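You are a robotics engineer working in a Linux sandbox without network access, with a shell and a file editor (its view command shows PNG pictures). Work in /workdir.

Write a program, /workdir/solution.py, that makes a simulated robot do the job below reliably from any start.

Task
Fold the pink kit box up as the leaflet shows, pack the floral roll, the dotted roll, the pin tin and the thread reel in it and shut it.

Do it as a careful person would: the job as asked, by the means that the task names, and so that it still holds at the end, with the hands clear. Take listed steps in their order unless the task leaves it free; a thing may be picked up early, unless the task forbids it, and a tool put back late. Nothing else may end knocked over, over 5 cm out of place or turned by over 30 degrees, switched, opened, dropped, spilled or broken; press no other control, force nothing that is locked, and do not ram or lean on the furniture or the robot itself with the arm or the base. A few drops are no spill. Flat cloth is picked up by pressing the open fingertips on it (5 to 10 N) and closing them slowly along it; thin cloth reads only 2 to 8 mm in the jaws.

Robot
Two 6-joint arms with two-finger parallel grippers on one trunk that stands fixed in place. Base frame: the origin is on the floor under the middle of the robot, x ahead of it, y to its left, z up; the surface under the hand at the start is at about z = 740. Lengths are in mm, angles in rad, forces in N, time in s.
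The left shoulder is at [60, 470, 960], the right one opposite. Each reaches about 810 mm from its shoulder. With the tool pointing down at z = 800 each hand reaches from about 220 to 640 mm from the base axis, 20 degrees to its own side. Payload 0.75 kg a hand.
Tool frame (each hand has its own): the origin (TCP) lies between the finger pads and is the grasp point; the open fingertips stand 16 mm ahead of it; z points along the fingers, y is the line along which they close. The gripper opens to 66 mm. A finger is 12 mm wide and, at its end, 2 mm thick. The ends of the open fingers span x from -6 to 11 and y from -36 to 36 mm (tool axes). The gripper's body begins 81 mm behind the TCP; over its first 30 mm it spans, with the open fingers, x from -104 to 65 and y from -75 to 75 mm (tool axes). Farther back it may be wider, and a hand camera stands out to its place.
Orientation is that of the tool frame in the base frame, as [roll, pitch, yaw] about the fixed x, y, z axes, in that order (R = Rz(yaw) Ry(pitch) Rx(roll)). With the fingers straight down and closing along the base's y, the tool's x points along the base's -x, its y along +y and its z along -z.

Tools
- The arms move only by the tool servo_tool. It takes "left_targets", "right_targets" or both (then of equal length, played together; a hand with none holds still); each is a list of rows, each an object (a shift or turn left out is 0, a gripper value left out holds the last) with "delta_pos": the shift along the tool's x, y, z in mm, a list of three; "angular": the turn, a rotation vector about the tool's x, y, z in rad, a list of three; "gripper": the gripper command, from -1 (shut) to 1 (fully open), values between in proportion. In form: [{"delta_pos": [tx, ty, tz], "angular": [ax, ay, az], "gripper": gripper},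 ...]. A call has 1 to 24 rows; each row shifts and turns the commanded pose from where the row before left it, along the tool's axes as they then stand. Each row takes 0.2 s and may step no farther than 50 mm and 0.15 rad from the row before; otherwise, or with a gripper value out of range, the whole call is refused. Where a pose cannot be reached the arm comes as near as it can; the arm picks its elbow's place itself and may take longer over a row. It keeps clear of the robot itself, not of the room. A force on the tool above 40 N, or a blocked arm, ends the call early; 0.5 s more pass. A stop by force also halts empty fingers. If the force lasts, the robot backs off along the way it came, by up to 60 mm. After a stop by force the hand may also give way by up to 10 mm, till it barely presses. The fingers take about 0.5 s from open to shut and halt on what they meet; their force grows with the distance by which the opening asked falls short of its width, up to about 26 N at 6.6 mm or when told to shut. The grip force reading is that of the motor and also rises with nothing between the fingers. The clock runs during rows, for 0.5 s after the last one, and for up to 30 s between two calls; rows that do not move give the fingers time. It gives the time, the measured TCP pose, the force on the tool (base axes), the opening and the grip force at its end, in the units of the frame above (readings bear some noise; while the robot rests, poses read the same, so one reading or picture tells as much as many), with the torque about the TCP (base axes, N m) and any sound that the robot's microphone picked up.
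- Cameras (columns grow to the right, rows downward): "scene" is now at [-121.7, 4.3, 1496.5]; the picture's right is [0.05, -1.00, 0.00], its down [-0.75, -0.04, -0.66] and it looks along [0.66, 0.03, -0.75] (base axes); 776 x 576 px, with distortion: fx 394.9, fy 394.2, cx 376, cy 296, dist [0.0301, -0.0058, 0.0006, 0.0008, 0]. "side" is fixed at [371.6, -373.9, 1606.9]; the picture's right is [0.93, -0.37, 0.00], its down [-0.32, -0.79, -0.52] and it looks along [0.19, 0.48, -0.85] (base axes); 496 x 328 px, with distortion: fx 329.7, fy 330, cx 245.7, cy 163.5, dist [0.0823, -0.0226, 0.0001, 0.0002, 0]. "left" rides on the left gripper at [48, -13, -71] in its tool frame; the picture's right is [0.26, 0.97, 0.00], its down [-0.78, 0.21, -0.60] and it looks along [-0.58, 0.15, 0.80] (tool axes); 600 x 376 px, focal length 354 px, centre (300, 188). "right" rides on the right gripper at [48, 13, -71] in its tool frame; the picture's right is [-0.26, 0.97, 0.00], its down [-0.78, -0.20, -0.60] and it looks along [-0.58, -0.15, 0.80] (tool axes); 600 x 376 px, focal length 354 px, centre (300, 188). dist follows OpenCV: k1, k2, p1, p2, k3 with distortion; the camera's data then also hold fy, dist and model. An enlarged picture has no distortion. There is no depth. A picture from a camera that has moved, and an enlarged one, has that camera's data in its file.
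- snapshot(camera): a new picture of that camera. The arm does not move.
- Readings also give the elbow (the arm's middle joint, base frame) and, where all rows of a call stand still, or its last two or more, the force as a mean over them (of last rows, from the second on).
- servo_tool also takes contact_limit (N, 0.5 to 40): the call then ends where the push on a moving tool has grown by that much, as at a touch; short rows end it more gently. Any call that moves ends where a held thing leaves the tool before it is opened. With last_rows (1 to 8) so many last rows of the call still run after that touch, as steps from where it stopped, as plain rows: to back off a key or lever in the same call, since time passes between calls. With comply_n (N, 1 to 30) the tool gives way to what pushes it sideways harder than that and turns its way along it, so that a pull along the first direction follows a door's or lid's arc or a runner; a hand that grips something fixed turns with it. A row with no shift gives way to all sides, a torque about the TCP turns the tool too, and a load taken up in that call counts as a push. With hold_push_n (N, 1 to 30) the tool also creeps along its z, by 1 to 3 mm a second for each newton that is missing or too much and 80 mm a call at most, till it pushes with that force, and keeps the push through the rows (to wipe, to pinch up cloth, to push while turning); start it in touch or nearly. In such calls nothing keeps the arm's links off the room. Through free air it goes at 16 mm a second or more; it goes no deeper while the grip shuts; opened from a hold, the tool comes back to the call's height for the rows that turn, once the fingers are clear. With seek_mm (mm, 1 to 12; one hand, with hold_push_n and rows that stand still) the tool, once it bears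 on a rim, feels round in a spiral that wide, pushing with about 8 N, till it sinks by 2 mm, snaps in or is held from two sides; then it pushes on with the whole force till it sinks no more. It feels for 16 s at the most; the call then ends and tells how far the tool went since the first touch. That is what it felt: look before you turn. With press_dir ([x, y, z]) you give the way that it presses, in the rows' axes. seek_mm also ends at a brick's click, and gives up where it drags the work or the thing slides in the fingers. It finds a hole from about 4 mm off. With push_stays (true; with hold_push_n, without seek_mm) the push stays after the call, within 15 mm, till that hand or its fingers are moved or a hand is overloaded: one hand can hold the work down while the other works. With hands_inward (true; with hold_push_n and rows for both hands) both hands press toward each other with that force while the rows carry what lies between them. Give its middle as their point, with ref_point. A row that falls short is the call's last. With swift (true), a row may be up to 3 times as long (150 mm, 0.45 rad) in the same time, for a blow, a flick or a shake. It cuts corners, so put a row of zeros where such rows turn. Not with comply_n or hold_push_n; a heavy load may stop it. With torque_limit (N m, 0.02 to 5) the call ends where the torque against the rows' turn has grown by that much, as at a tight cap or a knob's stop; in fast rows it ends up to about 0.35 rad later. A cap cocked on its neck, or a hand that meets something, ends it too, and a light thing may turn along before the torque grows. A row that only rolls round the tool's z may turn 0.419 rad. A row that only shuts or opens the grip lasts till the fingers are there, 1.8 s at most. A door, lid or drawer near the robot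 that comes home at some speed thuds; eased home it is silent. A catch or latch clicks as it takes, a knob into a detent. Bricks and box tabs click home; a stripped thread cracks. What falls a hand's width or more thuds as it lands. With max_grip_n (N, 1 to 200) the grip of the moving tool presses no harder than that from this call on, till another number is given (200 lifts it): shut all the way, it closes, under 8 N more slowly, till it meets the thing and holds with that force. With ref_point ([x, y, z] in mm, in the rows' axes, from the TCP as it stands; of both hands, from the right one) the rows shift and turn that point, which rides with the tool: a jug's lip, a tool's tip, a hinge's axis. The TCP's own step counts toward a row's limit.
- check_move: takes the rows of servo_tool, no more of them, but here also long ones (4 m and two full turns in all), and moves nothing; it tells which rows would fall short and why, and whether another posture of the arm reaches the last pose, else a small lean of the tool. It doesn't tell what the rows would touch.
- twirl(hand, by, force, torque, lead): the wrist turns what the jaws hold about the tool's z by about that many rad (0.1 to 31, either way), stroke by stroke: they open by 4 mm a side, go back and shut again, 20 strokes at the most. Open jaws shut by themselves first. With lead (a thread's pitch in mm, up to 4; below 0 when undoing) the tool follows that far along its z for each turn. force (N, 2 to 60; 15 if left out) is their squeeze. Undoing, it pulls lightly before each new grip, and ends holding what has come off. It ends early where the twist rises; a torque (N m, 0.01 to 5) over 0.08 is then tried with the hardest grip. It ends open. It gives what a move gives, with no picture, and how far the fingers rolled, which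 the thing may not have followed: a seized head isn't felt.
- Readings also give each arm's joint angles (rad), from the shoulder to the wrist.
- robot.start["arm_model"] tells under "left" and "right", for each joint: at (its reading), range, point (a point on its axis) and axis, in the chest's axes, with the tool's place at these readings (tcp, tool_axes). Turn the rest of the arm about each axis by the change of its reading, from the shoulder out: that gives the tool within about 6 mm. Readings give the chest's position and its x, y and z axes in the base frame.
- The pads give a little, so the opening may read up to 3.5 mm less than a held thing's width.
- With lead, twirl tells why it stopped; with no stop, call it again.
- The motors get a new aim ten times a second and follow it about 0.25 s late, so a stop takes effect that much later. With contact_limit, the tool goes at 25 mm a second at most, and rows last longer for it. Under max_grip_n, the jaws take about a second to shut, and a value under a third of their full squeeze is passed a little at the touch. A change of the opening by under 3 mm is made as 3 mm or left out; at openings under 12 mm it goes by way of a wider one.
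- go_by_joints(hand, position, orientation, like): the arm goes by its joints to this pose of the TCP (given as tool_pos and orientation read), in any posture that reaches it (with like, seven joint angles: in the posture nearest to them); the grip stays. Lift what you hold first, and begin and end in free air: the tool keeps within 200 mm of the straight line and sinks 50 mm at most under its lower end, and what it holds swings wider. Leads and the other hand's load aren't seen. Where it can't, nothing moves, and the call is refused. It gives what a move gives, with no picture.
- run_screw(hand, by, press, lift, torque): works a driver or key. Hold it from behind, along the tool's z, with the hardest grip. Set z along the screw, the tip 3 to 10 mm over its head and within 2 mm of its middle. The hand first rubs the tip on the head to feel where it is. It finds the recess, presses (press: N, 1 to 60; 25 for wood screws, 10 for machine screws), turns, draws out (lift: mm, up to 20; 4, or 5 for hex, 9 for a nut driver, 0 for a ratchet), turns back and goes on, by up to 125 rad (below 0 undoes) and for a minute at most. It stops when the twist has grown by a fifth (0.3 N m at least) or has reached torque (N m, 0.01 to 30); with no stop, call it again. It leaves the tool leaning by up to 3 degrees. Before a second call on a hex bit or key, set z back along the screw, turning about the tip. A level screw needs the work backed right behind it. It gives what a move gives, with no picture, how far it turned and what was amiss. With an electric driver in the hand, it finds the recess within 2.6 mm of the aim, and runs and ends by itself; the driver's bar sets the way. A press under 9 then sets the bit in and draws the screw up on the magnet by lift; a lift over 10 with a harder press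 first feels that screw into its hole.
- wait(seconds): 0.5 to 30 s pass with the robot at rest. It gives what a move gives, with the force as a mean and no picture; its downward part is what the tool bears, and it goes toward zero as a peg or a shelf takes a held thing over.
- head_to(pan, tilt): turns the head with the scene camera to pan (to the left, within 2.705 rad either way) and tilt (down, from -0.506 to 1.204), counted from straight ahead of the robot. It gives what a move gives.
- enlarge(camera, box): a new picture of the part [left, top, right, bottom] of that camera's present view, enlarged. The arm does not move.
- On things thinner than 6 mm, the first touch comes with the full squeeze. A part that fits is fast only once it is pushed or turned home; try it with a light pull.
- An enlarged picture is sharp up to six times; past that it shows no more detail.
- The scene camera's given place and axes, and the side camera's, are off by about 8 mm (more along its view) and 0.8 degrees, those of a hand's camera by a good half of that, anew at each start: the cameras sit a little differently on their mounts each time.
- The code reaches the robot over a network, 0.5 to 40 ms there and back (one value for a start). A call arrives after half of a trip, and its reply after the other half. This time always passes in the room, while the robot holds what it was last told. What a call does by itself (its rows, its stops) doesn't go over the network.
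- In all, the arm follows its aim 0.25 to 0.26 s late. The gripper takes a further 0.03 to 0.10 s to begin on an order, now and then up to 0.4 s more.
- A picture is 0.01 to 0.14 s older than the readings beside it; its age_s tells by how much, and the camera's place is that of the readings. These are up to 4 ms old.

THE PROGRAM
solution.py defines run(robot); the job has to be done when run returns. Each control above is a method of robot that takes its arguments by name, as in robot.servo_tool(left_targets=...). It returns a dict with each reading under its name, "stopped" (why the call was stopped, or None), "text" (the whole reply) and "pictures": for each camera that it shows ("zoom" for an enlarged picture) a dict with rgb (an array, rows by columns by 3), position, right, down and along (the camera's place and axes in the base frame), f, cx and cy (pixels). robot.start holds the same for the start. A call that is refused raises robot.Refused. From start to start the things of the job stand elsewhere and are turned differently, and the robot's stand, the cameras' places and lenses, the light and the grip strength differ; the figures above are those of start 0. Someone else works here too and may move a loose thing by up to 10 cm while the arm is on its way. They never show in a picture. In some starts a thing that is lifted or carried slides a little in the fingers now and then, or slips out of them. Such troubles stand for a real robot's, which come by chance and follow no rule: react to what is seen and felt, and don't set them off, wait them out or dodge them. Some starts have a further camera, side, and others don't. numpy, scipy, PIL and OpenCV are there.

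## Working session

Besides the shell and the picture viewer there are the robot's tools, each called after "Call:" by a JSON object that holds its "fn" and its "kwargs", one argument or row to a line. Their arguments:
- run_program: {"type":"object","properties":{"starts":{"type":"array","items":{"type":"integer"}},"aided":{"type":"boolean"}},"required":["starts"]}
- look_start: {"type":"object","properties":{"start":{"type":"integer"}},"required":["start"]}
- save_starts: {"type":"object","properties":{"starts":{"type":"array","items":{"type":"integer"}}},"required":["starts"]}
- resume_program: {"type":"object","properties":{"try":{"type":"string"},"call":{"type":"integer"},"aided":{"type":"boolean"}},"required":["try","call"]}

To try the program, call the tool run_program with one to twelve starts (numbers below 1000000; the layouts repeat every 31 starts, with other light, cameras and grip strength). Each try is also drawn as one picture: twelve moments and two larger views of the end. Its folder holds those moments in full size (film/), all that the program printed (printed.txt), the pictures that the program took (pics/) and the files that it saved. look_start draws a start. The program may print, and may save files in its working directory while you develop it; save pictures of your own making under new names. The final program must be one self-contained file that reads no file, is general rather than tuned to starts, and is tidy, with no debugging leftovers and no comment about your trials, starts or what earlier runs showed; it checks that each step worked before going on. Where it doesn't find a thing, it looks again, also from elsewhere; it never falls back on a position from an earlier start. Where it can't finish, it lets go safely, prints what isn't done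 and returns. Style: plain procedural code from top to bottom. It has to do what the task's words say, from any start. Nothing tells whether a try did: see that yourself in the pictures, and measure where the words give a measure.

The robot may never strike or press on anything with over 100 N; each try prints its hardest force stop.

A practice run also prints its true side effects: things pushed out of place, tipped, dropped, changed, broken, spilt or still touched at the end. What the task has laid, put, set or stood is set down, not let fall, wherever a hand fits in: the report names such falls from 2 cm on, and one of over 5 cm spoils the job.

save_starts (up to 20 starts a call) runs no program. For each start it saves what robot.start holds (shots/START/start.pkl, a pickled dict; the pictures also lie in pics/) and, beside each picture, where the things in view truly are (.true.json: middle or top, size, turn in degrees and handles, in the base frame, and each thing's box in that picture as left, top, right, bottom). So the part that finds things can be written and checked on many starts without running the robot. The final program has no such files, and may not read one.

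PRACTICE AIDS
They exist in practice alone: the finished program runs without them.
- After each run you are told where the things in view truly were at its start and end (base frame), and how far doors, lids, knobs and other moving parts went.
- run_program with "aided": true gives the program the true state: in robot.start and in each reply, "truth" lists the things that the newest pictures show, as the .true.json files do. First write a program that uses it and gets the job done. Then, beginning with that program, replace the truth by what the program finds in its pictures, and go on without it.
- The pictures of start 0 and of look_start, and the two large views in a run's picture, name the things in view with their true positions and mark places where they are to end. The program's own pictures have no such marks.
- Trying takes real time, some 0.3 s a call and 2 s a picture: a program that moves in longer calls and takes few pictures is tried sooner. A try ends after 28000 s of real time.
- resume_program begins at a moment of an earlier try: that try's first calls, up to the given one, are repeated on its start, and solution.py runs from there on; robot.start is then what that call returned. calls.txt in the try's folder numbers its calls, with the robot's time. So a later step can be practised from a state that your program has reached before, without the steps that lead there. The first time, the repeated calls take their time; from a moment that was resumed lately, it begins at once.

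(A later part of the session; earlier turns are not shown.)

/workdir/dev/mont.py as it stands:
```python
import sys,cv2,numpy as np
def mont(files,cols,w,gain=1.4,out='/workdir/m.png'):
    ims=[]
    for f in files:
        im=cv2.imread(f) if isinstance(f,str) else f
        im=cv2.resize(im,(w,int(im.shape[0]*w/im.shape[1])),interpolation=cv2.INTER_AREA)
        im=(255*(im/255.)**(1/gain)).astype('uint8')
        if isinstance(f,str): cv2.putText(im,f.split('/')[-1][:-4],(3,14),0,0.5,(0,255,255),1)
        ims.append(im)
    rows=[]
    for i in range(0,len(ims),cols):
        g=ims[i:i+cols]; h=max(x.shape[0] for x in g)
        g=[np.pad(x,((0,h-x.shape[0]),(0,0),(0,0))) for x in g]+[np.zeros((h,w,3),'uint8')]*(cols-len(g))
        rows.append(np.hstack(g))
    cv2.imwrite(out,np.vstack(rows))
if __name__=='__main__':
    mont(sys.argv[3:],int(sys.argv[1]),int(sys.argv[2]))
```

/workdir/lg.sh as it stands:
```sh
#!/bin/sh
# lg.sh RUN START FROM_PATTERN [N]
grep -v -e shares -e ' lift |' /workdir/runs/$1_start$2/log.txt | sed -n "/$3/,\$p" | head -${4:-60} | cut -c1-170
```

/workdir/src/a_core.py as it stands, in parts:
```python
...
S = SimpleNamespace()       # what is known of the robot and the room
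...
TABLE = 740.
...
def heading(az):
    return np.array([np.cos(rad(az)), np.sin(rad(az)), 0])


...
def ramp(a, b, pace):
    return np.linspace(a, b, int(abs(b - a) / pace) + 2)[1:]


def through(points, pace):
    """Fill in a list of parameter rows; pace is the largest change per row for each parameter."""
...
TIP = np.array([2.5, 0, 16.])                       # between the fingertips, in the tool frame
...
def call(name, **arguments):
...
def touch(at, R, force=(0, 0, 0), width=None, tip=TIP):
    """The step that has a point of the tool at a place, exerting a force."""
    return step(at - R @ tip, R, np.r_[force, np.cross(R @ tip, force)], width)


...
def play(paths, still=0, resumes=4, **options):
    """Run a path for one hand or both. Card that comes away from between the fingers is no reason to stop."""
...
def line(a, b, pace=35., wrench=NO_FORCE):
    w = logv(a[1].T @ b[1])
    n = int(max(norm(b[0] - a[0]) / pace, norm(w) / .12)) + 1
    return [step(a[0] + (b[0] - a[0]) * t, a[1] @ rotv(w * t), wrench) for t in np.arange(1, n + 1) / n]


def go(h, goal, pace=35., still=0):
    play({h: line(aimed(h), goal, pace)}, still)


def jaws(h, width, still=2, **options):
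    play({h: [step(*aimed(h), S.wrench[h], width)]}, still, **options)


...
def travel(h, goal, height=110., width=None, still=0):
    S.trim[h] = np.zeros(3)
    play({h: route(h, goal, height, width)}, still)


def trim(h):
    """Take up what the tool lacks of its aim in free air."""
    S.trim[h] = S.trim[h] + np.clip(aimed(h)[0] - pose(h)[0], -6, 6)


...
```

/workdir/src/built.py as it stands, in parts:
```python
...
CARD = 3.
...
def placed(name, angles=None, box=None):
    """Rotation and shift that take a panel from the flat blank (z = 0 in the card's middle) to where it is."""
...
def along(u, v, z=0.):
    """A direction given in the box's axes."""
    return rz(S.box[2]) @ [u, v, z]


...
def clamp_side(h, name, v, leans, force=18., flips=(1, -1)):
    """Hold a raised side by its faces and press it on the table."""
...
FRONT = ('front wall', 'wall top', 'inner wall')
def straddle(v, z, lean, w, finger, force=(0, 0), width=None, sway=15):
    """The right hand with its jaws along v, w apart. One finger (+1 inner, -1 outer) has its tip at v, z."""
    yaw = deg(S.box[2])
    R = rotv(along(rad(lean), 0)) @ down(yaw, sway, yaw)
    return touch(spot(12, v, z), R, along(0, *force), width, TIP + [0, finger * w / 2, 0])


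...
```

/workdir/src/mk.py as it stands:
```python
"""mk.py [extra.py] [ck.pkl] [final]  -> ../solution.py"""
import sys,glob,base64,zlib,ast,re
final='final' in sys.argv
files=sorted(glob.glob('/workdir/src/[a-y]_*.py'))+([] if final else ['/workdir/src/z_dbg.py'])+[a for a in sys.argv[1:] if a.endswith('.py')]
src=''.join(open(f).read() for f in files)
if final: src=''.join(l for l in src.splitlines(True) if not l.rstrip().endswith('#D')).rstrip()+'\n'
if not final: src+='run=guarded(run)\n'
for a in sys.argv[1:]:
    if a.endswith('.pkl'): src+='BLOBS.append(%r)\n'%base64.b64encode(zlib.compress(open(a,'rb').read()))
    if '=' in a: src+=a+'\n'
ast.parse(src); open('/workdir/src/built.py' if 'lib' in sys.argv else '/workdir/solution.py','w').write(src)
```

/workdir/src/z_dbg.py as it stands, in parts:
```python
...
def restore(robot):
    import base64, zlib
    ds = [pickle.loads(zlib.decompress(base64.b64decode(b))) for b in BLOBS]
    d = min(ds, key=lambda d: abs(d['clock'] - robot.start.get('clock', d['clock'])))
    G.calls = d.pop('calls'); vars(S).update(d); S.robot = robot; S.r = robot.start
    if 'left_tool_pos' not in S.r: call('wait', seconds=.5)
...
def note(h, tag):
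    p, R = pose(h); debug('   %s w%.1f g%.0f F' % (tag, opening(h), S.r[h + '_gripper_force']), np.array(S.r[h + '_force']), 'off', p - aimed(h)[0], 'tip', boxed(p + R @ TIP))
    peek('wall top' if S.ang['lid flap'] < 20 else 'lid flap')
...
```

```bash
cd /workdir; ./lg.sh 060 28 'fold_ears done' 50 | grep -v -e bears; echo; ./lg.sh 060 0 'fold_ears done' 32 | grep -v bears; ls runs/060_start28 | head -30; ls runs/060_start28/pics | wc -l
```

```text
== fold_ears done: call 242, clock 536, real 958 | Lside=80 Lfe=88 Lbe=86 Rside=79 Rfe=92 Rbe=94
stroke wall top from 0 goal 32 cost 1.7 at 2
   grazing -2.4
   bite 58.6 | t-2.2 w55.9 g4 l8 z26 I(1.5 0.0) foot 1.0
   top 54.5 | t26.4 w53.3 g10 l14 z28 I(1.1 -0.3) foot 1.0
     peek c254 inner=21 Lbe=86 Lfe=82 Lside=81 Rbe=94 Rfe=91 Rside=80 top=15
  c257 t568 box 379 58 -0.3 (+8 -1 -0) top=11(2!) inner=-0(7!) Lfe=88(82!)
     peek c264 front=91 inner=9 Lbe=86 Lfe=96 Lside=80 Rbe=94 Rfe=96 Rside=79 top=6
  c268 t598 box 378 61 -0.3 (+8 +1 -0) front=49(51) top=12(4!) inner=3(9!) Lfe=88(82!) Rfe=95(91!)
== raised2 done: call 268, clock 598, real 1071 | front=49 top=12 inner=3 Lside=79 Lfe=88 Lbe=87 Rside=79 Rfe=95 Rbe=97
clamp right side cost 1.9 -28 1
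   card 2.1 [ 2.8 -5.  11.3]
STOP stopped in row 4 (right hand): the held thing left the tool; the commanded pose is now the measured one
   over w21.0 g4 F [ 0.6  2.8 12.9] off [-0.4 -2.3 -5.8] tip [ 11.4 -71.9  35.3]
     peek c282 front=89 inner=67 Lbe=86 Lfe=91 Lside=88 Rbe=94 Rfe=91 Rside=92 top=75
STOP stopped in row 13 (right hand): the held thing left the tool; the commanded pose is now the measured one
   around w26.2 g3 F [-5.3 -8.8  5.4] off [ 0.9 -2.3 -0. ] tip [ 12.8 -66.6  16.6]
     peek c287 front=88 inner=83 Lbe=86 Lfe=89 Lside=88 Rbe=94 Rfe=91 Rside=92 top=74
   pinched w9.2 g22 F [2.1 1.6 0.2] off [2.7 1.6 0.8] tip [ 14.7 -72.8  10.3]
     peek c290 front=90 inner=112 Lbe=86 Lfe=90 Lside=88 Rbe=94 Rfe=90 Rside=92 top=68
   eased w24.4 g0 F [0.9 3.8 0.1] off [ 0.6  2.7 -3. ] tip [ 12.6 -70.7   7. ]
     peek c293 front=89 inner=102 Lbe=86 Lfe=90 Lside=88 Rbe=94 Rfe=90 Rside=92 top=66
  c297 t643 box 379 62 -0.2 (+9 +0 -0) front=50(52) top=41(42) inner=64(61) Lfe=88(83!) Rfe=95(90!)
== raised3 done: call 297, clock 643, real 1187 | front=50 top=41 inner=64 Lside=83 Lfe=88 Lbe=87 Rside=83 Rfe=95 Rbe=96
clamp right side cost 1.9 -28 1
   card 2.1 [-0.8  0.1 -0.7]
   over w40.9 g19 F [3.8 8.1 6.5] off [ -4.6  -3.2 -13.1] tip [  7.2 -72.8  28. ]
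     peek c306 front=67 inner=92 Lfe=89 Lside=91 Rbe=94 Rfe=90 Rside=92 top=32
   around w34.9 g21 F [-3.4 -4.4  2.7] off [-3.1 -4.5 -3.7] tip [  8.7 -69.   13. ]
     peek c308 front=85 inner=105 Lbe=86 Lfe=89 Lside=87 Rbe=94 Rfe=90 Rside=92 top=27
   pinched w30.7 g20 F [ 7.3 11.3 -3.2] off [-3.   5.3 -2.3] tip [  9.  -68.9   7.2]
     peek c311 front=89 inner=113 Lbe=86 Lfe=89 Lside=85 Rbe=94 Rfe=90 Rside=92 top=27
   eased w31.3 g22 F [ 3.5  6.  -3.2] off [-3.3  5.5 -4.8] tip [  8.8 -67.8   5.2]
     peek c314 front=87 inner=106 Lbe=86 Lfe=89 Lside=86 Rbe=94 Rfe=90 Rside=92 top=34
  c318 t680 box 372 57 0.1 (+9 +0 +0) front=51(52) top=30(36!) inner=70(65!) Lfe=88(82!) Rfe=95(90!)
== raised4 done: call 318, clock 680, real 1281 | front=51 top=30 inner=70 Lside=83 Lfe=88 Lbe=87 Rside=83 Rfe=95 Rbe=95
clamp right side cost 1.9 -28 1
   card 2.1 [-0.4 -0.9 -0.9]
   over w38.4 g21 F [5.1 6.3 9.8] off [ 0.5  0.1 -3.4] tip [ 12.6 -69.3  37.7]
     peek c327 front=73 inner=84 Lfe=111 Lside=92 Rbe=94 Rfe=90 Rside=92 top=36
   around w38.6 g21 F [ -8.4 -12.    7.5] off [-3.9 -4.4  1.3] tip [  7.9 -68.8  17.9]
     peek c329 front=75 inner=86 Lbe=86 Lfe=87 Lside=84 Rbe=94 Rfe=90 Rside=92 top=23
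   pinched w37.8 g19 F [0.  2.9 3.4] off [-3.3  5.   7. ] tip [  8.8 -69.4  16.5]
     peek c332 front=77 inner=92 Lbe=86 Lfe=87 Lside=83 Rbe=94 Rfe=90 Rside=92 top=18
   eased w37.8 g19 F [0.4 1.5 0.1] off [-3.6  6.1  1. ] tip [  8.4 -67.2  11. ]
     peek c335 front=74 inner=89 Lbe=86 Lfe=87 Lside=84 Rbe=94 Rfe=90 Rside=92 top=24
  c339 t714 box 369 58 0.4 (+8 -0 +0) front=50(52) top=34(30!) inner=62(65) Lfe=88(82!) Rfe=95(90!)
== raised5 done: call 339, clock 714, real 1370 | front=50 top=34 inner=62 Lside=82 Lfe=88 Lbe=86 Rside=83 Rfe=95 Rbe=95
clamp right side cost 1.9 -28 1

== fold_ears done: call 256, clock 555, real 973 | Lside=73 Lfe=100 Lbe=85 Rside=80 Rfe=94 Rbe=94
stroke wall top from 0 goal 32 cost 2.4 at 2
   grazing -1.9
   bite 58.6 | t-2.2 w56.8 g7 l8 z27 I(1.3 -0.0) foot 1.1
   top 55.3 | t26.7 w54.3 g10 l13 z29 I(1.4 -0.9) foot 1.1
     peek c268 inner=22 Lbe=85 Lfe=100 Lside=75 Rbe=94 Rfe=94 Rside=80 top=15
  c271 t586 box 403 60 0.6 (+3 +2 +1) top=11(2!) inner=-1(8!)
     peek c278 front=93 inner=10 Lbe=85 Lfe=100 Lside=75 Rbe=94 Rfe=106 Rside=80 top=6
  c282 t616 box 403 61 0.7 (+3 +3 +1) front=51(52) top=9(4!) inner=7(10!)
== raised2 done: call 282, clock 616, real 1084 | front=51 top=9 inner=7 Lside=74 Lfe=100 Lbe=85 Rside=79 Rfe=94 Rbe=94
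clamp right side cost 2.3 -28 1
   card 2.0 [-1.1  0.9 -1.4]
   over w23.5 g15 F [-3.4 -2.9 21.2] off [-0.8  1.2  2.8] tip [ 11.2 -68.3  43.9]
     peek c293 front=90 inner=32 Lfe=110 Lside=90 Rbe=94 Rfe=94 Rside=92 top=71
STOP stopped in row 13 (right hand): the held thing left the tool; the commanded pose is now the measured one
   around w26.9 g4 F [0.8 1.  2.5] off [-0.9 -2.1 -2.5] tip [ 10.9 -66.4  14.2]
     peek c298 front=88 inner=90 Lbe=85 Lfe=89 Lside=87 Rbe=94 Rfe=91 Rside=92 top=66
   pinched w9.0 g26 F [ 2.9  1.7 -4.5] off [ 0.7  0.7 -2.9] tip [ 12.6 -73.8   6.6]
     peek c301 front=90 inner=115 Lfe=90 Lside=88 Rbe=94 Rfe=90 Rside=92 top=65
   eased w24.4 g1 F [3.9 6.9 0.5] off [-0.1  0.6 -4.8] tip [ 11.8 -72.9   5.2]
     peek c304 front=89 inner=106 Lfe=90 Lside=88 Rbe=94 Rfe=90 Rside=92 top=62
  c308 t659 box 399 62 0.2 (+3 +3 +0) front=52(53) top=38(39) inner=65(63) Lfe=100(88!) Rfe=94(90!)
== raised3 done: call 308, clock 659, real 1192 | front=52 top=38 inner=65 Lside=80 Lfe=100 Lbe=85 Rside=83 Rfe=94 Rbe=94
clamp right side cost 1.9 -28 1
   card 2.0 [-0.5  0.5 -1.7]
   over w38.9 g22 F [5.  6.2 3.1] off [ -6.7  -3.2 -16.6] tip [  4.9 -73.   24.4]
     peek c317 front=59 inner=94 Lfe=107 Lside=91 Rbe=94 Rfe=90 Rside=92 top=29
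   around w36.4 g25 F [ -9.4 -12.6   7.1] off [-3.5 -5.3 -3.1] tip [  8.2 -69.8  13.6]
     peek c319 front=79 inner=84 Lfe=100 Lside=80 Rbe=94 Rfe=90 Rside=92 top=14
   pinched w36.1 g23 F [0.9 6.  2.8] off [-3.3  4.7  3.4] tip [  8.8 -69.6  12.9]
     peek c322 front=82 inner=88 Lfe=100 Lside=80 Rbe=94 Rfe=90 Rside=92 top=10
calls.txt
ck_fold_ears.pkl
ck_fold_sides.pkl
ck_raised10.pkl
ck_raised11.pkl
ck_raised12.pkl
ck_raised13.pkl
ck_raised14.pkl
ck_raised15.pkl
ck_raised2.pkl
ck_raised3.pkl
ck_raised4.pkl
ck_raised5.pkl
ck_raised6.pkl
ck_raised7.pkl
ck_raised8.pkl
ck_raised9.pkl
ck_side1.pkl
ck_side2.pkl
ck_survey.pkl
film
film.png
log.txt
look001_7.pkl
look002_10.pkl
look003_13.pkl
look004_16.pkl
look005_19.pkl
look006_24.pkl
look007_27.pkl
350
```

```bash
cd /workdir/src; cat > x1.py <<'EOF'


def roll_step(wall, top, inner, lean, radius, press, squeeze=0):
    angles = dict(zip(FRONT, (wall, top, inner)))
    F, t = placed('inner wall', angles, np.zeros(3))
    tip, normal = (t + F @ [0, -128.4 - radius, -CARD / 2])[1:], F[1:, 2]
    F, t = placed('front wall', angles, np.zeros(3))
    corner, face = (t + F @ [0, -123, -CARD / 2])[1:], F[1:, 2]
    out, up = -heading(lean)[:2], heading(lean + 90)[:2]
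    tip = tip + out * 2.5 * (normal @ out < 0)
    w = min(50, max((corner - tip) @ face / (out @ face), (corner - tip) @ (out - .11 * up))) if top + inner > 60 else 50
    push = max(normal[0], 0) * np.interp(top + inner, [15, 30], [50, 170]) / max(radius, 12)
    return straddle(tip[0], tip[1] - TABLE, lean, w, 1, (push, -press), w - squeeze)


def run(robot):
    restore(robot)
    h, (wall, top, inner) = 'right', (S.ang[name] for name in FRONT)
    grip = clamp_side('left', 'right side', 20, (-28,), 21, (1,))
    play({'left': [touch(p + R @ TIP, R, along(-3, 0, -21)) for p, R in map(grip, ramp(S.ang['right side'], 94, 4))]}, 1)
    note('left', 'clamped')
    way = [(wall - 12, 5, 9, 35, 30, 0, 0), (89, 10, 10, 35, 30, 1, 0), (89, 30, 15, 35, 24, 5, 0), (89, 55, 20, 32, 13, 12, 0),
           (89, 75, 25, 28, 10, 17, 0), (89, 90, 38, 20, 11, 23, 0), (89, 98, 48, 10, 14, 24, 0), (89, 88, 55, 0, 30, 10, 2), (89, 88, 62, -3, 37, 3, 3)]
    first = roll_step(*way[0])
    before = first[0] + along(0, -22, 0), first[1]
    travel(h, before, width=50)
    play({h: line(before, first, 12)}, 1, max_grip_n=200)
    trim(h)
    for k in range(1, len(way)):
        play({h: [roll_step(*x) for x in through(way[k - 1:k + 1], [5, 6, 6, 5, 5])]}, 1)
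        if k > 2:
            note(h, 'way %d' % k)
        if k == 6:
            call('wait', seconds=4)
    play({h: [straddle(-78.5, 10, lean, 26, -1, (2, -3)) for lean in (-5, -7)]}, 2)
    play({h: [straddle(-78.5, 10, -7, w, -1, (2, 0), w - 8) for w in (22, 18, 15, 8)]}, 2)
    note(h, 'pinched')
    for g in (16, 12, 9, 6):
        play({h: [straddle(-78.5, 10, -7, 10, -1, (2, -4))]}, 3, max_grip_n=g)
        note(h, 'eased %d' % g)
    play({h: [straddle(-78.5, 10, 0, 10, -1, width=24)]}, 3, max_grip_n=200)
    note(h, 'open')
EOF
python3 mk.py x1.py ck28_raised.pkl ck0_raised.pkl
```

```text
(no output)
```

Call:
{"fn": "resume_program", "kwargs": {
  "try": "060_start28",
  "call": 268,
  "aided": true
}}

```text
start 28: the program ran to its end; ended at 645 s after 37 calls; force stops 0; side effects: kit box inner is still touched; kit box right side is still touched; picture: runs/061_start28/film.png
truly, at the start (base frame, mm): pink kit box middle [407.0, 340.0, 741.0], turned -93.0 degrees; floral roll middle [470.0, 33.0, 754.0], turned 46.0 degrees; pink kit box inside top [409.0, 340.0, 743.0], turned -93.0 degrees; dotted roll middle [471.0, -60.0, 754.0], turned 83.0 degrees; pin tin middle [362.0, -104.0, 750.0], turned -74.0 degrees; thread reel middle [320.0, -5.0, 757.0], turned -151.0 degrees; pink kit box front wall middle [308.0, 345.0, 741.0], turned to -0.0 degrees (shut 90.0, open 0.0); pink kit box wall top middle [282.0, 346.0, 741.0], turned to -0.0 degrees (shut 90.0, open 0.0); pink kit box inner wall middle [257.0, 347.0, 741.0], turned to 0.0 degrees (shut 90.0, open 0.0); pink kit box left front ear middle [312.0, 469.0, 741.0], turned to -0.0 degrees (shut 90.0, open 0.0); pink kit box left side middle [413.0, 464.0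, 741.0], turned to 0.0 degrees (shut 90.0, open 0.0); pink kit box right front ear middle [299.0, 221.0, 741.0], turned to -0.0 degrees (shut 90.0, open 0.0); pink kit box right side middle [401.0, 216.0, 741.0], turned to 0.0 degrees (shut 90.0, open 0.0); pink kit box back wall middle [506.0, 335.0, 741.0], turned to -0.0 degrees (shut 90.0, open 0.0); pink kit box left back ear middle [512.0, 459.0, 741.0], turned to 0.0 degrees (shut 90.0, open 0.0); pink kit box right back ear middle [500.0, 211.0, 741.0], turned to 0.0 degrees (shut 90.0, open 0.0)
truly, at the end (base frame, mm): pink kit box middle [370.0, 59.0, 741.0], turned 1.0 degrees; floral roll middle [363.0, -242.0, 754.0], turned 0.0 degrees; pink kit box inside top [370.0, 60.0, 743.0], turned 1.0 degrees; dotted roll middle [522.0, -183.0, 754.0], turned 180.0 degrees; pin tin middle [441.0, -163.0, 750.0], turned -1.0 degrees; thread reel middle [306.0, -158.0, 757.0], turned -116.0 degrees; pink kit box inner wall middle [370.0, -5.0, 767.0], turned to 83.0 degrees (shut 90.0, open 0.0); pink kit box front wall middle [370.0, -18.0, 764.0], turned to 89.9 degrees (shut 90.0, open 0.0); pink kit box wall top middle [370.0, -15.0, 787.0], turned to 79.6 degrees (shut 90.0, open 0.0); pink kit box right side middle [471.0, 60.0, 764.0], turned to 91.7 degrees (shut 90.0, open 0.0); pink kit box right back ear middle [445.0, 131.0, 763.0], turned to 94.2 degrees (shut 90.0, open 0.0); pink kit box right front ear middle [443.0, -14.0, 763.0], turned to 90.4 degrees (shut 90.0, open 0.0); pink kit box left front ear middle [297.0, -16.0, 765.0], turned to 89.6 degrees (shut 90.0, open 0.0); pink kit box left side middle [268.0, 58.0, 764.0], turned to 88.7 degrees (shut 90.0, open 0.0); pink kit box back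 wall middle [369.0, 158.0, 742.0], turned to 0.0 degrees (shut 90.0, open 0.0); pink kit box left back ear middle [292.0, 133.0, 764.0], turned to 86.4 degrees (shut 90.0, open 0.0)
truly, parts that move: pink kit box front wall turns from 90 (shut) to 0 (open) degrees: -0 at the start, -0.1 to 91.4 on the way, 89.9 at the end; pink kit box wall top turns from 90 (shut) to 0 (open) degrees: -0 at the start, -0 to 97.5 on the way, 79.6 at the end; pink kit box inner wall turns from 90 (shut) to 0 (open) degrees: 0 at the start, 0 to 86.5 on the way, 83 at the end; pink kit box left front ear turns from 90 (shut) to 0 (open) degrees: -0 at the start, -13.1 to 139.4 on the way, 89.6 at the end; pink kit box left side turns from 90 (shut) to 0 (open) degrees: 0 at the start, 0 to 140.7 on the way, 88.7 at the end; pink kit box right front ear turns from 90 (shut) to 0 (open) degrees: -0 at the start, -9.5 to 153.2 on the way, 90.4 at the end; pink kit box right side turns from 90 (shut) to 0 (open) degrees: 0 at the start, 0 to 139 on the way, 91.7 at the end; pink kit box back wall turns from 90 (shut) to 0 (open) degrees: -0 at the start, -0.4 to -0 on the way, 0 at the end
```

```bash
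cd /workdir; cat runs/061_start28/log.txt | sed 's/Lbe=[0-9]* //; s/Rbe=[0-9]* //'
```

```text
clamp right side cost 1.9 -28 1
   card 2.1 [ 2.3 -5.  11.1]
   clamped w2.3 g23 F [ 7.1 -3.9 28.7] off [ 1.7 -4.7 11.1] tip [102.1  15.   32.9]
     peek c275 front=51 inner=9 Lfe=82 Rfe=91 Rside=92 top=4
   way 3 w25.8 g7 F [-0.5 -1.4 14. ] off [-1.3  0.5 -0.7] tip [ 10.6 -68.7  48.9]
     peek c281 front=91 inner=24 Lfe=98 Lside=83 Rfe=91 Rside=92 top=57
   way 4 w21.4 g5 F [ 1.   4.1 13.2] off [-1.6 -3.4 -6.7] tip [ 10.3 -73.1  36.7]
     peek c283 front=86 inner=51 Lfe=89 Lside=88 Rfe=91 Rside=92 top=82
   way 5 w22.3 g7 F [ 4.2  6.6 13.1] off [ -6.2  -4.3 -13.5] tip [  5.6 -74.2  24.3]
     peek c285 front=89 inner=60 Lfe=90 Lside=90 Rfe=90 Rside=92 top=98
   way 6 w22.1 g7 F [ 2.1  6.3 12.3] off [ -9.1  -0.8 -14.4] tip [  2.6 -70.8  19.1]
     peek c287 front=89 inner=60 Lfe=90 Lside=90 Rfe=90 Rside=92 top=98
   way 7 w26.5 g3 F [-2.   0.8  2.6] off [-10.4  -4.1 -15.1] tip [  1.3 -69.    9. ]
     peek c290 front=89 inner=61 Lfe=90 Lside=90 Rfe=90 Rside=92 top=97
   way 8 w26.0 g4 F [-7.3 -9.4  2. ] off [-10.3  -4.2  -7.9] tip [  1.3 -68.7   8.7]
     peek c292 front=89 inner=61 Lfe=90 Lside=90 Rfe=90 Rside=92 top=97
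   pinched w21.8 g20 F [0.7 3.5 0.6] off [-8.7  4.5 -2. ] tip [  3.1 -70.    7.5]
     peek c295 front=90 inner=84 Lfe=90 Lside=89 Rfe=90 Rside=92 top=80
   eased 16 w21.0 g13 F [-1.8  1.5 10.2] off [-8.7  3.2 -1.8] tip [  3.1 -70.4   7.6]
     peek c297 front=90 inner=86 Lfe=90 Lside=89 Rfe=90 Rside=92 top=78
   eased 12 w21.0 g12 F [-1.1  1.9  8.8] off [-8.7  3.2 -1.8] tip [  3.1 -70.4   7.6]
     peek c299 front=90 inner=86 Lfe=90 Lside=89 Rfe=90 Rside=92 top=78
   eased 9 w21.0 g8 F [-1.  -0.2  7.3] off [-8.7  3.2 -1.8] tip [  3.1 -70.4   7.6]
     peek c301 front=90 inner=86 Lfe=90 Lside=89 Rfe=90 Rside=92 top=78
   eased 6 w21.2 g7 F [-1.6 -0.7  7.9] off [-8.7  3.2 -1.8] tip [  3.1 -70.4   7.6]
     peek c303 front=90 inner=86 Lfe=90 Lside=89 Rfe=90 Rside=92 top=78
   open w22.7 g2 F [ 1.4  7.6 -5.2] off [-8.1  4.1 -3.7] tip [  3.8 -69.3   6.3]
     peek c305 front=90 inner=83 Lfe=90 Lside=89 Rfe=90 Rside=92 top=80
```

```bash
cd /workdir; ls runs/061_start28/pics | head -30; ls runs/061_start28/film; head -12 runs/061_start28/calls.txt | cut -c1-200; tail -40 runs/061_start28/calls.txt | head -10 | cut -c1-200
```

```text
313_right.json
313_right.png
320_zoom.json
320_zoom.png
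326_zoom.json
326_zoom.png
328_zoom.json
328_zoom.png
330_zoom.json
330_zoom.png
333_zoom.json
333_zoom.png
336_zoom.json
336_zoom.png
338_zoom.json
338_zoom.png
341_zoom.json
341_zoom.png
343_zoom.json
343_zoom.png
345_zoom.json
345_zoom.png
347_zoom.json
347_zoom.png
349_zoom.json
349_zoom.png
351_zoom.json
351_zoom.png
00_0s.png
01_28s.png
02_50s.png
03_81s.png
04_110s.png
05_150s.png
06_191s.png
07_246s.png
08_312s.png
09_420s.png
10_530s.png
11_645s.png
1 0.8 s go_by_joints
2 1.5 s go_by_joints
3 2.9 s head_to
4 6.2 s servo_tool
5 6.3 s snapshot
6 6.4 s enlarge
7 8.3 s enlarge
8 14.1 s servo_tool
9 14.2 s enlarge
10 14.2 s snapshot
11 19.9 s servo_tool
12 19.9 s enlarge
266 597.5 s servo_tool
267 597.5 s enlarge
268 597.6 s snapshot
269 603.0 s servo_tool
270 604.0 s servo_tool
271 605.3 s servo_tool
272 606.9 s servo_tool
273 608.5 s servo_tool
274 610.1 s servo_tool
275 610.1 s enlarge
```

```bash
cd /workdir; python3 dev/mont.py 2 640 runs/061_start28/pics/320_zoom.png runs/061_start28/pics/326_zoom.png runs/061_start28/pics/330_zoom.png runs/061_start28/pics/341_zoom.png
```

```text
(no output)
```

View /workdir/m.png

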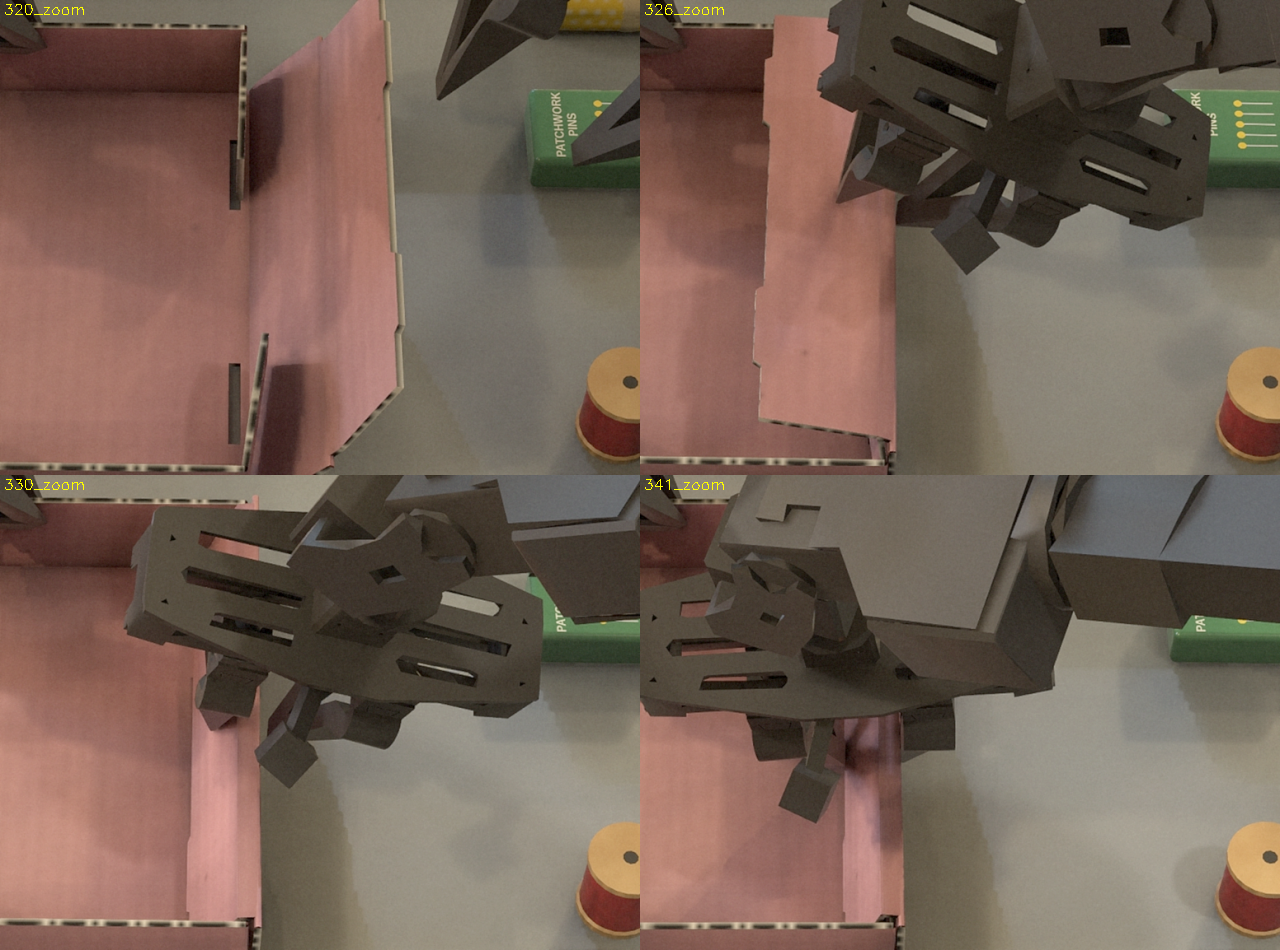

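```bash
cd /workdir/src; cat > x2.py <<'EOF'


def grip_card(h, above, goal):
    travel(h, above, width=36)
    note(h, 'above')
    go(h, goal, 14, 1)
    note(h, 'at')
    call('snapshot', camera=h)
    trim(h)
    jaws(h, 0, 4, max_grip_n=200)
    note(h, 'shut')


def run(robot):
    restore(robot)
    h, (wall, top, inner) = 'right', (S.ang[name] for name in FRONT)
    grip = clamp_side('left', 'right side', 20, (-28,), 21, (1,))
    play({'left': [touch(p + R @ TIP, R, along(-3, 0, -21)) for p, R in map(grip, ramp(S.ang['right side'], 94, 4))]}, 1)
    roll = top + inner
    over = [(wall - 12, roll, 35, 30, 0), (89, max(20, roll), 35, 30, 0)]
    over += [x for x in ((89, 45, 35, 26, 0), (89, 75, 32, 14, 0)) if x[1] > roll] + [(89, 108, 25, 10, 0)]
    around = [over[-1], (89, 112, 15, 32, 0), (89, 135, -2, 36, 3), (89, 150, -3, 37, 3)]
    over, around = ([roll_step(*x) for x in through(way, [5, 8, 5, 5])] for way in (over, around))
    before = over[0][0] + along(0, -22, 0), over[0][1]
    travel(h, before, width=50)
    play({h: line(before, over[0], 12)}, 1, max_grip_n=200)
    trim(h)
    play({h: over}, 3)
    note(h, 'over')
    play({h: around}, 1)
    note(h, 'around')
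    play({h: [straddle(-78.5, 10, lean, 26, -1, (2, -3)) for lean in (-5, -7)]}, 2)
    play({h: [straddle(-78.5, 10, -7, w, -1, (2, 0), w - 8) for w in (22, 18, 15, 8)]}, 2)
    note(h, 'pinched')
    for lean in (0, 6, -7, 6, -7):
        play({h: [straddle(-78.5, 10, lean, 10, -1, (0, -4))]}, 2)
        note(h, 'rocked %d' % lean)
    for g in (16, 12, 9, 6):
        play({h: [straddle(-78.5, 10, -7, 10, -1, (2, -4))]}, 3, max_grip_n=g)
        note(h, 'eased %d' % g)
    play({h: [straddle(-78.5, 10, 0, 10, -1, width=24)]}, 3, max_grip_n=200)
    note(h, 'open')
EOF
python3 mk.py x2.py ck28_raised.pkl ck0_raised.pkl
```

```text
(no output)
```

Call:
{"fn": "resume_program", "kwargs": {
  "try": "060_start28",
  "call": 268,
  "aided": true
}}

```text
start 28: the program ran to its end; ended at 644 s after 43 calls; force stops 0; side effects: kit box inner is still touched; kit box right side is still touched; picture: runs/062_start28/film.png
truly, at the start (base frame, mm): pink kit box middle [407.0, 340.0, 741.0], turned -93.0 degrees; floral roll middle [470.0, 33.0, 754.0], turned 46.0 degrees; pink kit box inside top [409.0, 340.0, 743.0], turned -93.0 degrees; dotted roll middle [471.0, -60.0, 754.0], turned 83.0 degrees; pin tin middle [362.0, -104.0, 750.0], turned -74.0 degrees; thread reel middle [320.0, -5.0, 757.0], turned -151.0 degrees; pink kit box front wall middle [308.0, 345.0, 741.0], turned to -0.0 degrees (shut 90.0, open 0.0); pink kit box wall top middle [282.0, 346.0, 741.0], turned to -0.0 degrees (shut 90.0, open 0.0); pink kit box inner wall middle [257.0, 347.0, 741.0], turned to 0.0 degrees (shut 90.0, open 0.0); pink kit box left front ear middle [312.0, 469.0, 741.0], turned to -0.0 degrees (shut 90.0, open 0.0); pink kit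 box left side middle [413.0, 464.0, 741.0], turned to 0.0 degrees (shut 90.0, open 0.0); pink kit box right front ear middle [299.0, 221.0, 741.0], turned to -0.0 degrees (shut 90.0, open 0.0); pink kit box right side middle [401.0, 216.0, 741.0], turned to 0.0 degrees (shut 90.0, open 0.0); pink kit box back wall middle [506.0, 335.0, 741.0], turned to -0.0 degrees (shut 90.0, open 0.0); pink kit box left back ear middle [512.0, 459.0, 741.0], turned to 0.0 degrees (shut 90.0, open 0.0); pink kit box right back ear middle [500.0, 211.0, 741.0], turned to 0.0 degrees (shut 90.0, open 0.0)
truly, at the end (base frame, mm): pink kit box middle [369.0, 61.0, 741.0], turned 0.0 degrees; floral roll middle [363.0, -242.0, 754.0], turned 0.0 degrees; pink kit box inside top [369.0, 62.0, 743.0], turned 0.0 degrees; dotted roll middle [522.0, -183.0, 754.0], turned 180.0 degrees; pin tin middle [441.0, -163.0, 750.0], turned -1.0 degrees; thread reel middle [306.0, -158.0, 757.0], turned -116.0 degrees; pink kit box inner wall middle [369.0, -3.0, 767.0], turned to 84.6 degrees (shut 90.0, open 0.0); pink kit box front wall middle [369.0, -16.0, 764.0], turned to 89.2 degrees (shut 90.0, open 0.0); pink kit box wall top middle [369.0, -13.0, 787.0], turned to 77.3 degrees (shut 90.0, open 0.0); pink kit box right side middle [470.0, 61.0, 764.0], turned to 91.7 degrees (shut 90.0, open 0.0); pink kit box right back ear middle [444.0, 132.0, 763.0], turned to 94.2 degrees (shut 90.0, open 0.0); pink kit box left front ear middle [295.0, -13.0, 765.0], turned to 89.7 degrees (shut 90.0, open 0.0); pink kit box back wall middle [369.0, 160.0, 741.0], turned to 0.0 degrees (shut 90.0, open 0.0); pink kit box left side middle [267.0, 61.0, 764.0], turned to 88.4 degrees (shut 90.0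, open 0.0); pink kit box left back ear middle [292.0, 135.0, 765.0], turned to 86.4 degrees (shut 90.0, open 0.0); pink kit box right lid wing middle [483.0, 257.0, 742.0], turned to 0.0 degrees (shut 90.0, open 0.0)
truly, parts that move: pink kit box front wall turns from 90 (shut) to 0 (open) degrees: -0 at the start, -0 to 90.4 on the way, 89.2 at the end; pink kit box wall top turns from 90 (shut) to 0 (open) degrees: -0 at the start, -0 to 97.8 on the way, 77.3 at the end; pink kit box inner wall turns from 90 (shut) to 0 (open) degrees: 0 at the start, 0 to 91.9 on the way, 84.6 at the end; pink kit box left front ear turns from 90 (shut) to 0 (open) degrees: -0 at the start, -0 to 95.5 on the way, 89.7 at the end; pink kit box left side turns from 90 (shut) to 0 (open) degrees: 0 at the start, 0 to 90 on the way, 88.4 at the end; pink kit box right front ear turns from 90 (shut) to 0 (open) degrees: -0 at the start, -0 to 91.2 on the way, 89.6 at the end; pink kit box right side turns from 90 (shut) to 0 (open) degrees: 0 at the start, 0 to 92.1 on the way, 91.7 at the end; pink kit box back wall turns from 90 (shut) to 0 (open) degrees: -0 at the start, -0 to -0 on the way, 0 at the end
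```

```bash
cd /workdir; cat runs/062_start28/log.txt | sed 's/Lbe=[0-9]* //; s/Rbe=[0-9]* //'
```

```text
clamp right side cost 1.9 -28 1
   above w35.9 g0 F [ 0.8 -1.3  1.5] off [ 3.6 -3.7 12.4] tip [116.7  16.1  74.9]
     peek c271 front=51 inner=9 Lfe=82 Rfe=91 Rside=79 top=4
   at w35.9 g0 F [ 1.  -0.3  3. ] off [ 4.3 -4.9 12. ] tip [109.7  14.9  33.3]
     peek c273 front=51 inner=9 Lfe=82 Rfe=91 Rside=79 top=4
   shut w2.1 g22 F [ 5.9 -2.9  7.1] off [ 1.8 -4.3  9.5] tip [107.2  15.3  30.9]
     peek c276 front=51 inner=9 Lfe=82 Rfe=91 Rside=80 top=4
   over w22.7 g10 F [ 0.3  0.6 14.8] off [-0.4 -0.4 -0.4] tip [ 11.6 -69.8  40.7]
     peek c283 front=90 inner=44 Lfe=93 Lside=87 Rfe=91 Rside=92 top=72
STOP stopped in row 13 (right hand): the held thing left the tool; the commanded pose is now the measured one
   around w26.5 g3 F [-3.9 -6.4  7.5] off [-0.7 -0.9  2.7] tip [ 11.3 -65.2  19.4]
     peek c288 front=90 inner=53 Lfe=90 Lside=90 Rfe=91 Rside=92 top=98
   pinched w24.8 g18 F [3.4 6.7 0.5] off [1.4 7.8 4.6] tip [ 13.5 -66.3  14. ]
     peek c291 front=90 inner=63 Lfe=90 Lside=90 Rfe=91 Rside=92 top=94
   rocked 0 w21.0 g22 F [ 1.4  4.3 11.9] off [1.2 5.6 4.8] tip [ 13.3 -67.7  14.9]
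     peek c293 front=89 inner=68 Lfe=90 Lside=89 Rfe=90 Rside=92 top=92
   rocked 6 w20.2 g19 F [ 0.   2.6 12.6] off [1.2 5.1 4.7] tip [ 13.3 -68.3  15.3]
     peek c295 front=89 inner=69 Lfe=90 Lside=89 Rfe=90 Rside=92 top=92
   rocked -7 w22.5 g22 F [-1.6 -3.9  9.1] off [1.7 5.1 4.6] tip [ 13.6 -68.   14. ]
     peek c297 front=89 inner=70 Lfe=90 Lside=89 Rfe=90 Rside=92 top=90
   rocked 6 w17.2 g22 F [-0.9 -0.8 11.8] off [1.2 4.  2. ] tip [ 13.3 -69.5  12.5]
     peek c299 front=88 inner=86 Lfe=90 Lside=89 Rfe=90 Rside=92 top=81
   rocked -7 w18.9 g22 F [-3.3 -3.1  8.1] off [1.6 3.8 2.1] tip [ 13.5 -69.5  11.4]
     peek c301 front=90 inner=89 Lfe=90 Lside=88 Rfe=90 Rside=92 top=78
   eased 16 w18.9 g13 F [-3.4 -5.9  6.2] off [1.5 3.6 2. ] tip [ 13.4 -69.7  11.4]
     peek c303 front=90 inner=91 Lfe=90 Lside=88 Rfe=90 Rside=92 top=76
   eased 12 w18.7 g13 F [-2.3 -4.2  6.9] off [1.5 3.5 2. ] tip [ 13.4 -69.8  11.4]
     peek c305 front=90 inner=92 Lfe=90 Lside=88 Rfe=90 Rside=92 top=76
   eased 9 w18.7 g9 F [-2.4 -5.   6.6] off [1.5 3.5 2. ] tip [ 13.4 -69.8  11.4]
     peek c307 front=90 inner=92 Lfe=90 Lside=88 Rfe=90 Rside=92 top=76
   eased 6 w18.9 g7 F [-2.7 -4.9  6.7] off [1.4 3.5 2. ] tip [ 13.3 -69.8  11.4]
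     peek c309 front=90 inner=92 Lfe=90 Lside=88 Rfe=90 Rside=92 top=76
   open w24.4 g1 F [ 4.5 10.3 -3.8] off [-0.2  5.4  1.2] tip [ 11.7 -68.1  11.2]
     peek c311 front=89 inner=85 Lfe=90 Lside=88 Rfe=90 Rside=92 top=77
```

```bash
cd /workdir; for s in 28 0; do grep -n -e 'card' -e 'let go' -e STOP -e REFUSED -e ASTRAY -e '^==' -e '^clamp' runs/060_start$s/log.txt | cut -c1-110 | head -34; echo; done; sed -n 255,268p runs/060_start28/calls.txt | tr '\n' ';'; grep -n "peek\|c2[0-9][0-9] t" runs/060_start28/log.txt | sed -n '20,24p' | cut -c1-100
```

```text
26:== survey done: call 44, clock 79, real 107 | 
50:== side1 done: call 78, clock 147, real 243 | Lside=83
75:== side2 done: call 112, clock 212, real 370 | Lside=83 Rside=82
83:   let go at 30.7 [ 0.1 -0.1 -0.6]
91:   let go at 39.3 [-1.  -1.2 -0.7]
99:   let go at 35.3 [-0.1 -0.4  0.6]
107:   let go at 35.3 [0.1 0.2 0.6]
115:   let go at 35.3 [ 0.1 -0.6  0.6]
125:   card 2.1 [-0.2 -1.6 -1.4]
128:== fold_sides done: call 175, clock 344, real 562 | Lside=82 Rside=82
137:clamp left side cost 1.0 48 1
138:   card 2.1 [1.6 1.6 0.6]
147:clamp right side cost 1.4 42 1
148:   card 2.1 [-1.1 -0.8  0.5]
153:clamp right side cost 1.2 -25 -1
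154:   card 2.1 [ 0.4  0.1 -1.7]
159:clamp left side cost 1.7 -25 1
160:   card 2.1 [ 0.5 -1.  -1.9]
165:== fold_ears done: call 242, clock 536, real 958 | Lside=80 Lfe=88 Lbe=86 Rside=79 Rfe=92 Rbe=94
178:== raised2 done: call 268, clock 598, real 1071 | front=49 top=12 inner=3 Lside=79 Lfe=88 Lbe=87 Rside=79 
179:clamp right side cost 1.9 -28 1
180:   card 2.1 [ 2.8 -5.  11.3]
181:STOP stopped in row 4 (right hand): the held thing left the tool; the commanded pose is now the measured o
184:STOP stopped in row 13 (right hand): the held thing left the tool; the commanded pose is now the measured 
193:== raised3 done: call 297, clock 643, real 1187 | front=50 top=41 inner=64 Lside=83 Lfe=88 Lbe=87 Rside=83
194:clamp right side cost 1.9 -28 1
195:   card 2.1 [-0.8  0.1 -0.7]
206:== raised4 done: call 318, clock 680, real 1281 | front=51 top=30 inner=70 Lside=83 Lfe=88 Lbe=87 Rside=83
207:clamp right side cost 1.9 -28 1
208:   card 2.1 [-0.4 -0.9 -0.9]
219:== raised5 done: call 339, clock 714, real 1370 | front=50 top=34 inner=62 Lside=82 Lfe=88 Lbe=86 Rside=83
220:clamp right side cost 1.9 -28 1
221:   card 2.1 [-0.4  0.  -2.2]
226:STOP stopped in row 3 (right hand): the force on the tool passed its limit at 40 N (the readings are from 

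27:== survey done: call 44, clock 76, real 105 | 
47:STOP stopped in row 17 (left hand): the held thing left the tool; the commanded pose is now the measured on
52:== side1 done: call 81, clock 146, real 241 | Lside=79
61:   let go at 39.2 [-0.8 -0.7 -0.8]
69:   let go at 39.2 [-0.6 -0.3 -0.2]
77:   let go at 30.8 [0.7 0.3 1. ]
85:   let go at 35.3 [ 4.5 -0.5  1.8]
91:   card 2.0 [ 1.5 -0.2  0.3]
124:== side2 done: call 177, clock 340, real 551 | Lside=78 Rside=82
134:   card 2.0 [ 1.1  0.  -0.4]
137:== fold_sides done: call 189, clock 365, real 587 | Lside=78 Rside=82
147:clamp left side cost 0.8 48 1
148:   card 2.0 [ 0.5  1.  -0.8]
153:clamp right side cost 2.8 42 1
154:   card 2.0 [-0.1  0.  -3.4]
159:clamp right side cost 1.8 -32 -1
160:   card 2.0 [-1.9  1.2 -2.3]
165:clamp left side cost 10.0 -25 1
166:   card 2.0 [ 2.3  0.7 -0.1]
175:== fold_ears done: call 256, clock 555, real 973 | Lside=73 Lfe=100 Lbe=85 Rside=80 Rfe=94 Rbe=94
188:== raised2 done: call 282, clock 616, real 1084 | front=51 top=9 inner=7 Lside=74 Lfe=100 Lbe=85 Rside=79 
189:clamp right side cost 2.3 -28 1
190:   card 2.0 [-1.1  0.9 -1.4]
193:STOP stopped in row 13 (right hand): the held thing left the tool; the commanded pose is now the measured 
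202:== raised3 done: call 308, clock 659, real 1192 | front=52 top=38 inner=65 Lside=80 Lfe=100 Lbe=85 Rside=8
203:clamp right side cost 1.9 -28 1
204:   card 2.0 [-0.5  0.5 -1.7]
215:== raised4 done: call 329, clock 694, real 1282 | front=50 top=40 inner=48 Lside=79 Lfe=100 Lbe=85 Rside=8
216:clamp right side cost 1.9 -28 1
217:   card 2.0 [-0.8  0.8 -2.9]
222:STOP stopped in row 3 (right hand): the force on the tool passed its limit at 40 N (the readings are from 
233:   card 2.0 [ 1.6 -1.8  0.5]
236:== raised5 done: call 363, clock 755, real 1401 | front=50 top=37 inner=53 Lside=78 Lfe=100 Lbe=85 Rside=8
237:clamp right side cost 1.9 -28 1

255 567.6 s servo_tool;256 567.6 s enlarge;257 567.7 s snapshot;258 572.2 s servo_tool;259 574.1 s servo_tool;260 578.3 s servo_tool;261 583.9 s servo_tool;262 584.8 s servo_tool;263 591.3 s wait;264 591.4 s enlarge;265 595.1 s servo_tool;266 597.5 s servo_tool;267 597.5 s enlarge;268 597.6 s snapshot;177:  c268 t598 box 378 61 -0.3 (+8 +1 -0) front=49(51) top=12(4!) inner=3(9!) Lfe=88(82!) Rfe=95(91
183:     peek c282 front=89 inner=67 Lbe=86 Lfe=91 Lside=88 Rbe=94 Rfe=91 Rside=92 top=75
186:     peek c287 front=88 inner=83 Lbe=86 Lfe=89 Lside=88 Rbe=94 Rfe=91 Rside=92 top=74
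188:     peek c290 front=90 inner=112 Lbe=86 Lfe=90 Lside=88 Rbe=94 Rfe=90 Rside=92 top=68
190:     peek c293 front=89 inner=102 Lbe=86 Lfe=90 Lside=88 Rbe=94 Rfe=90 Rside=92 top=66
```

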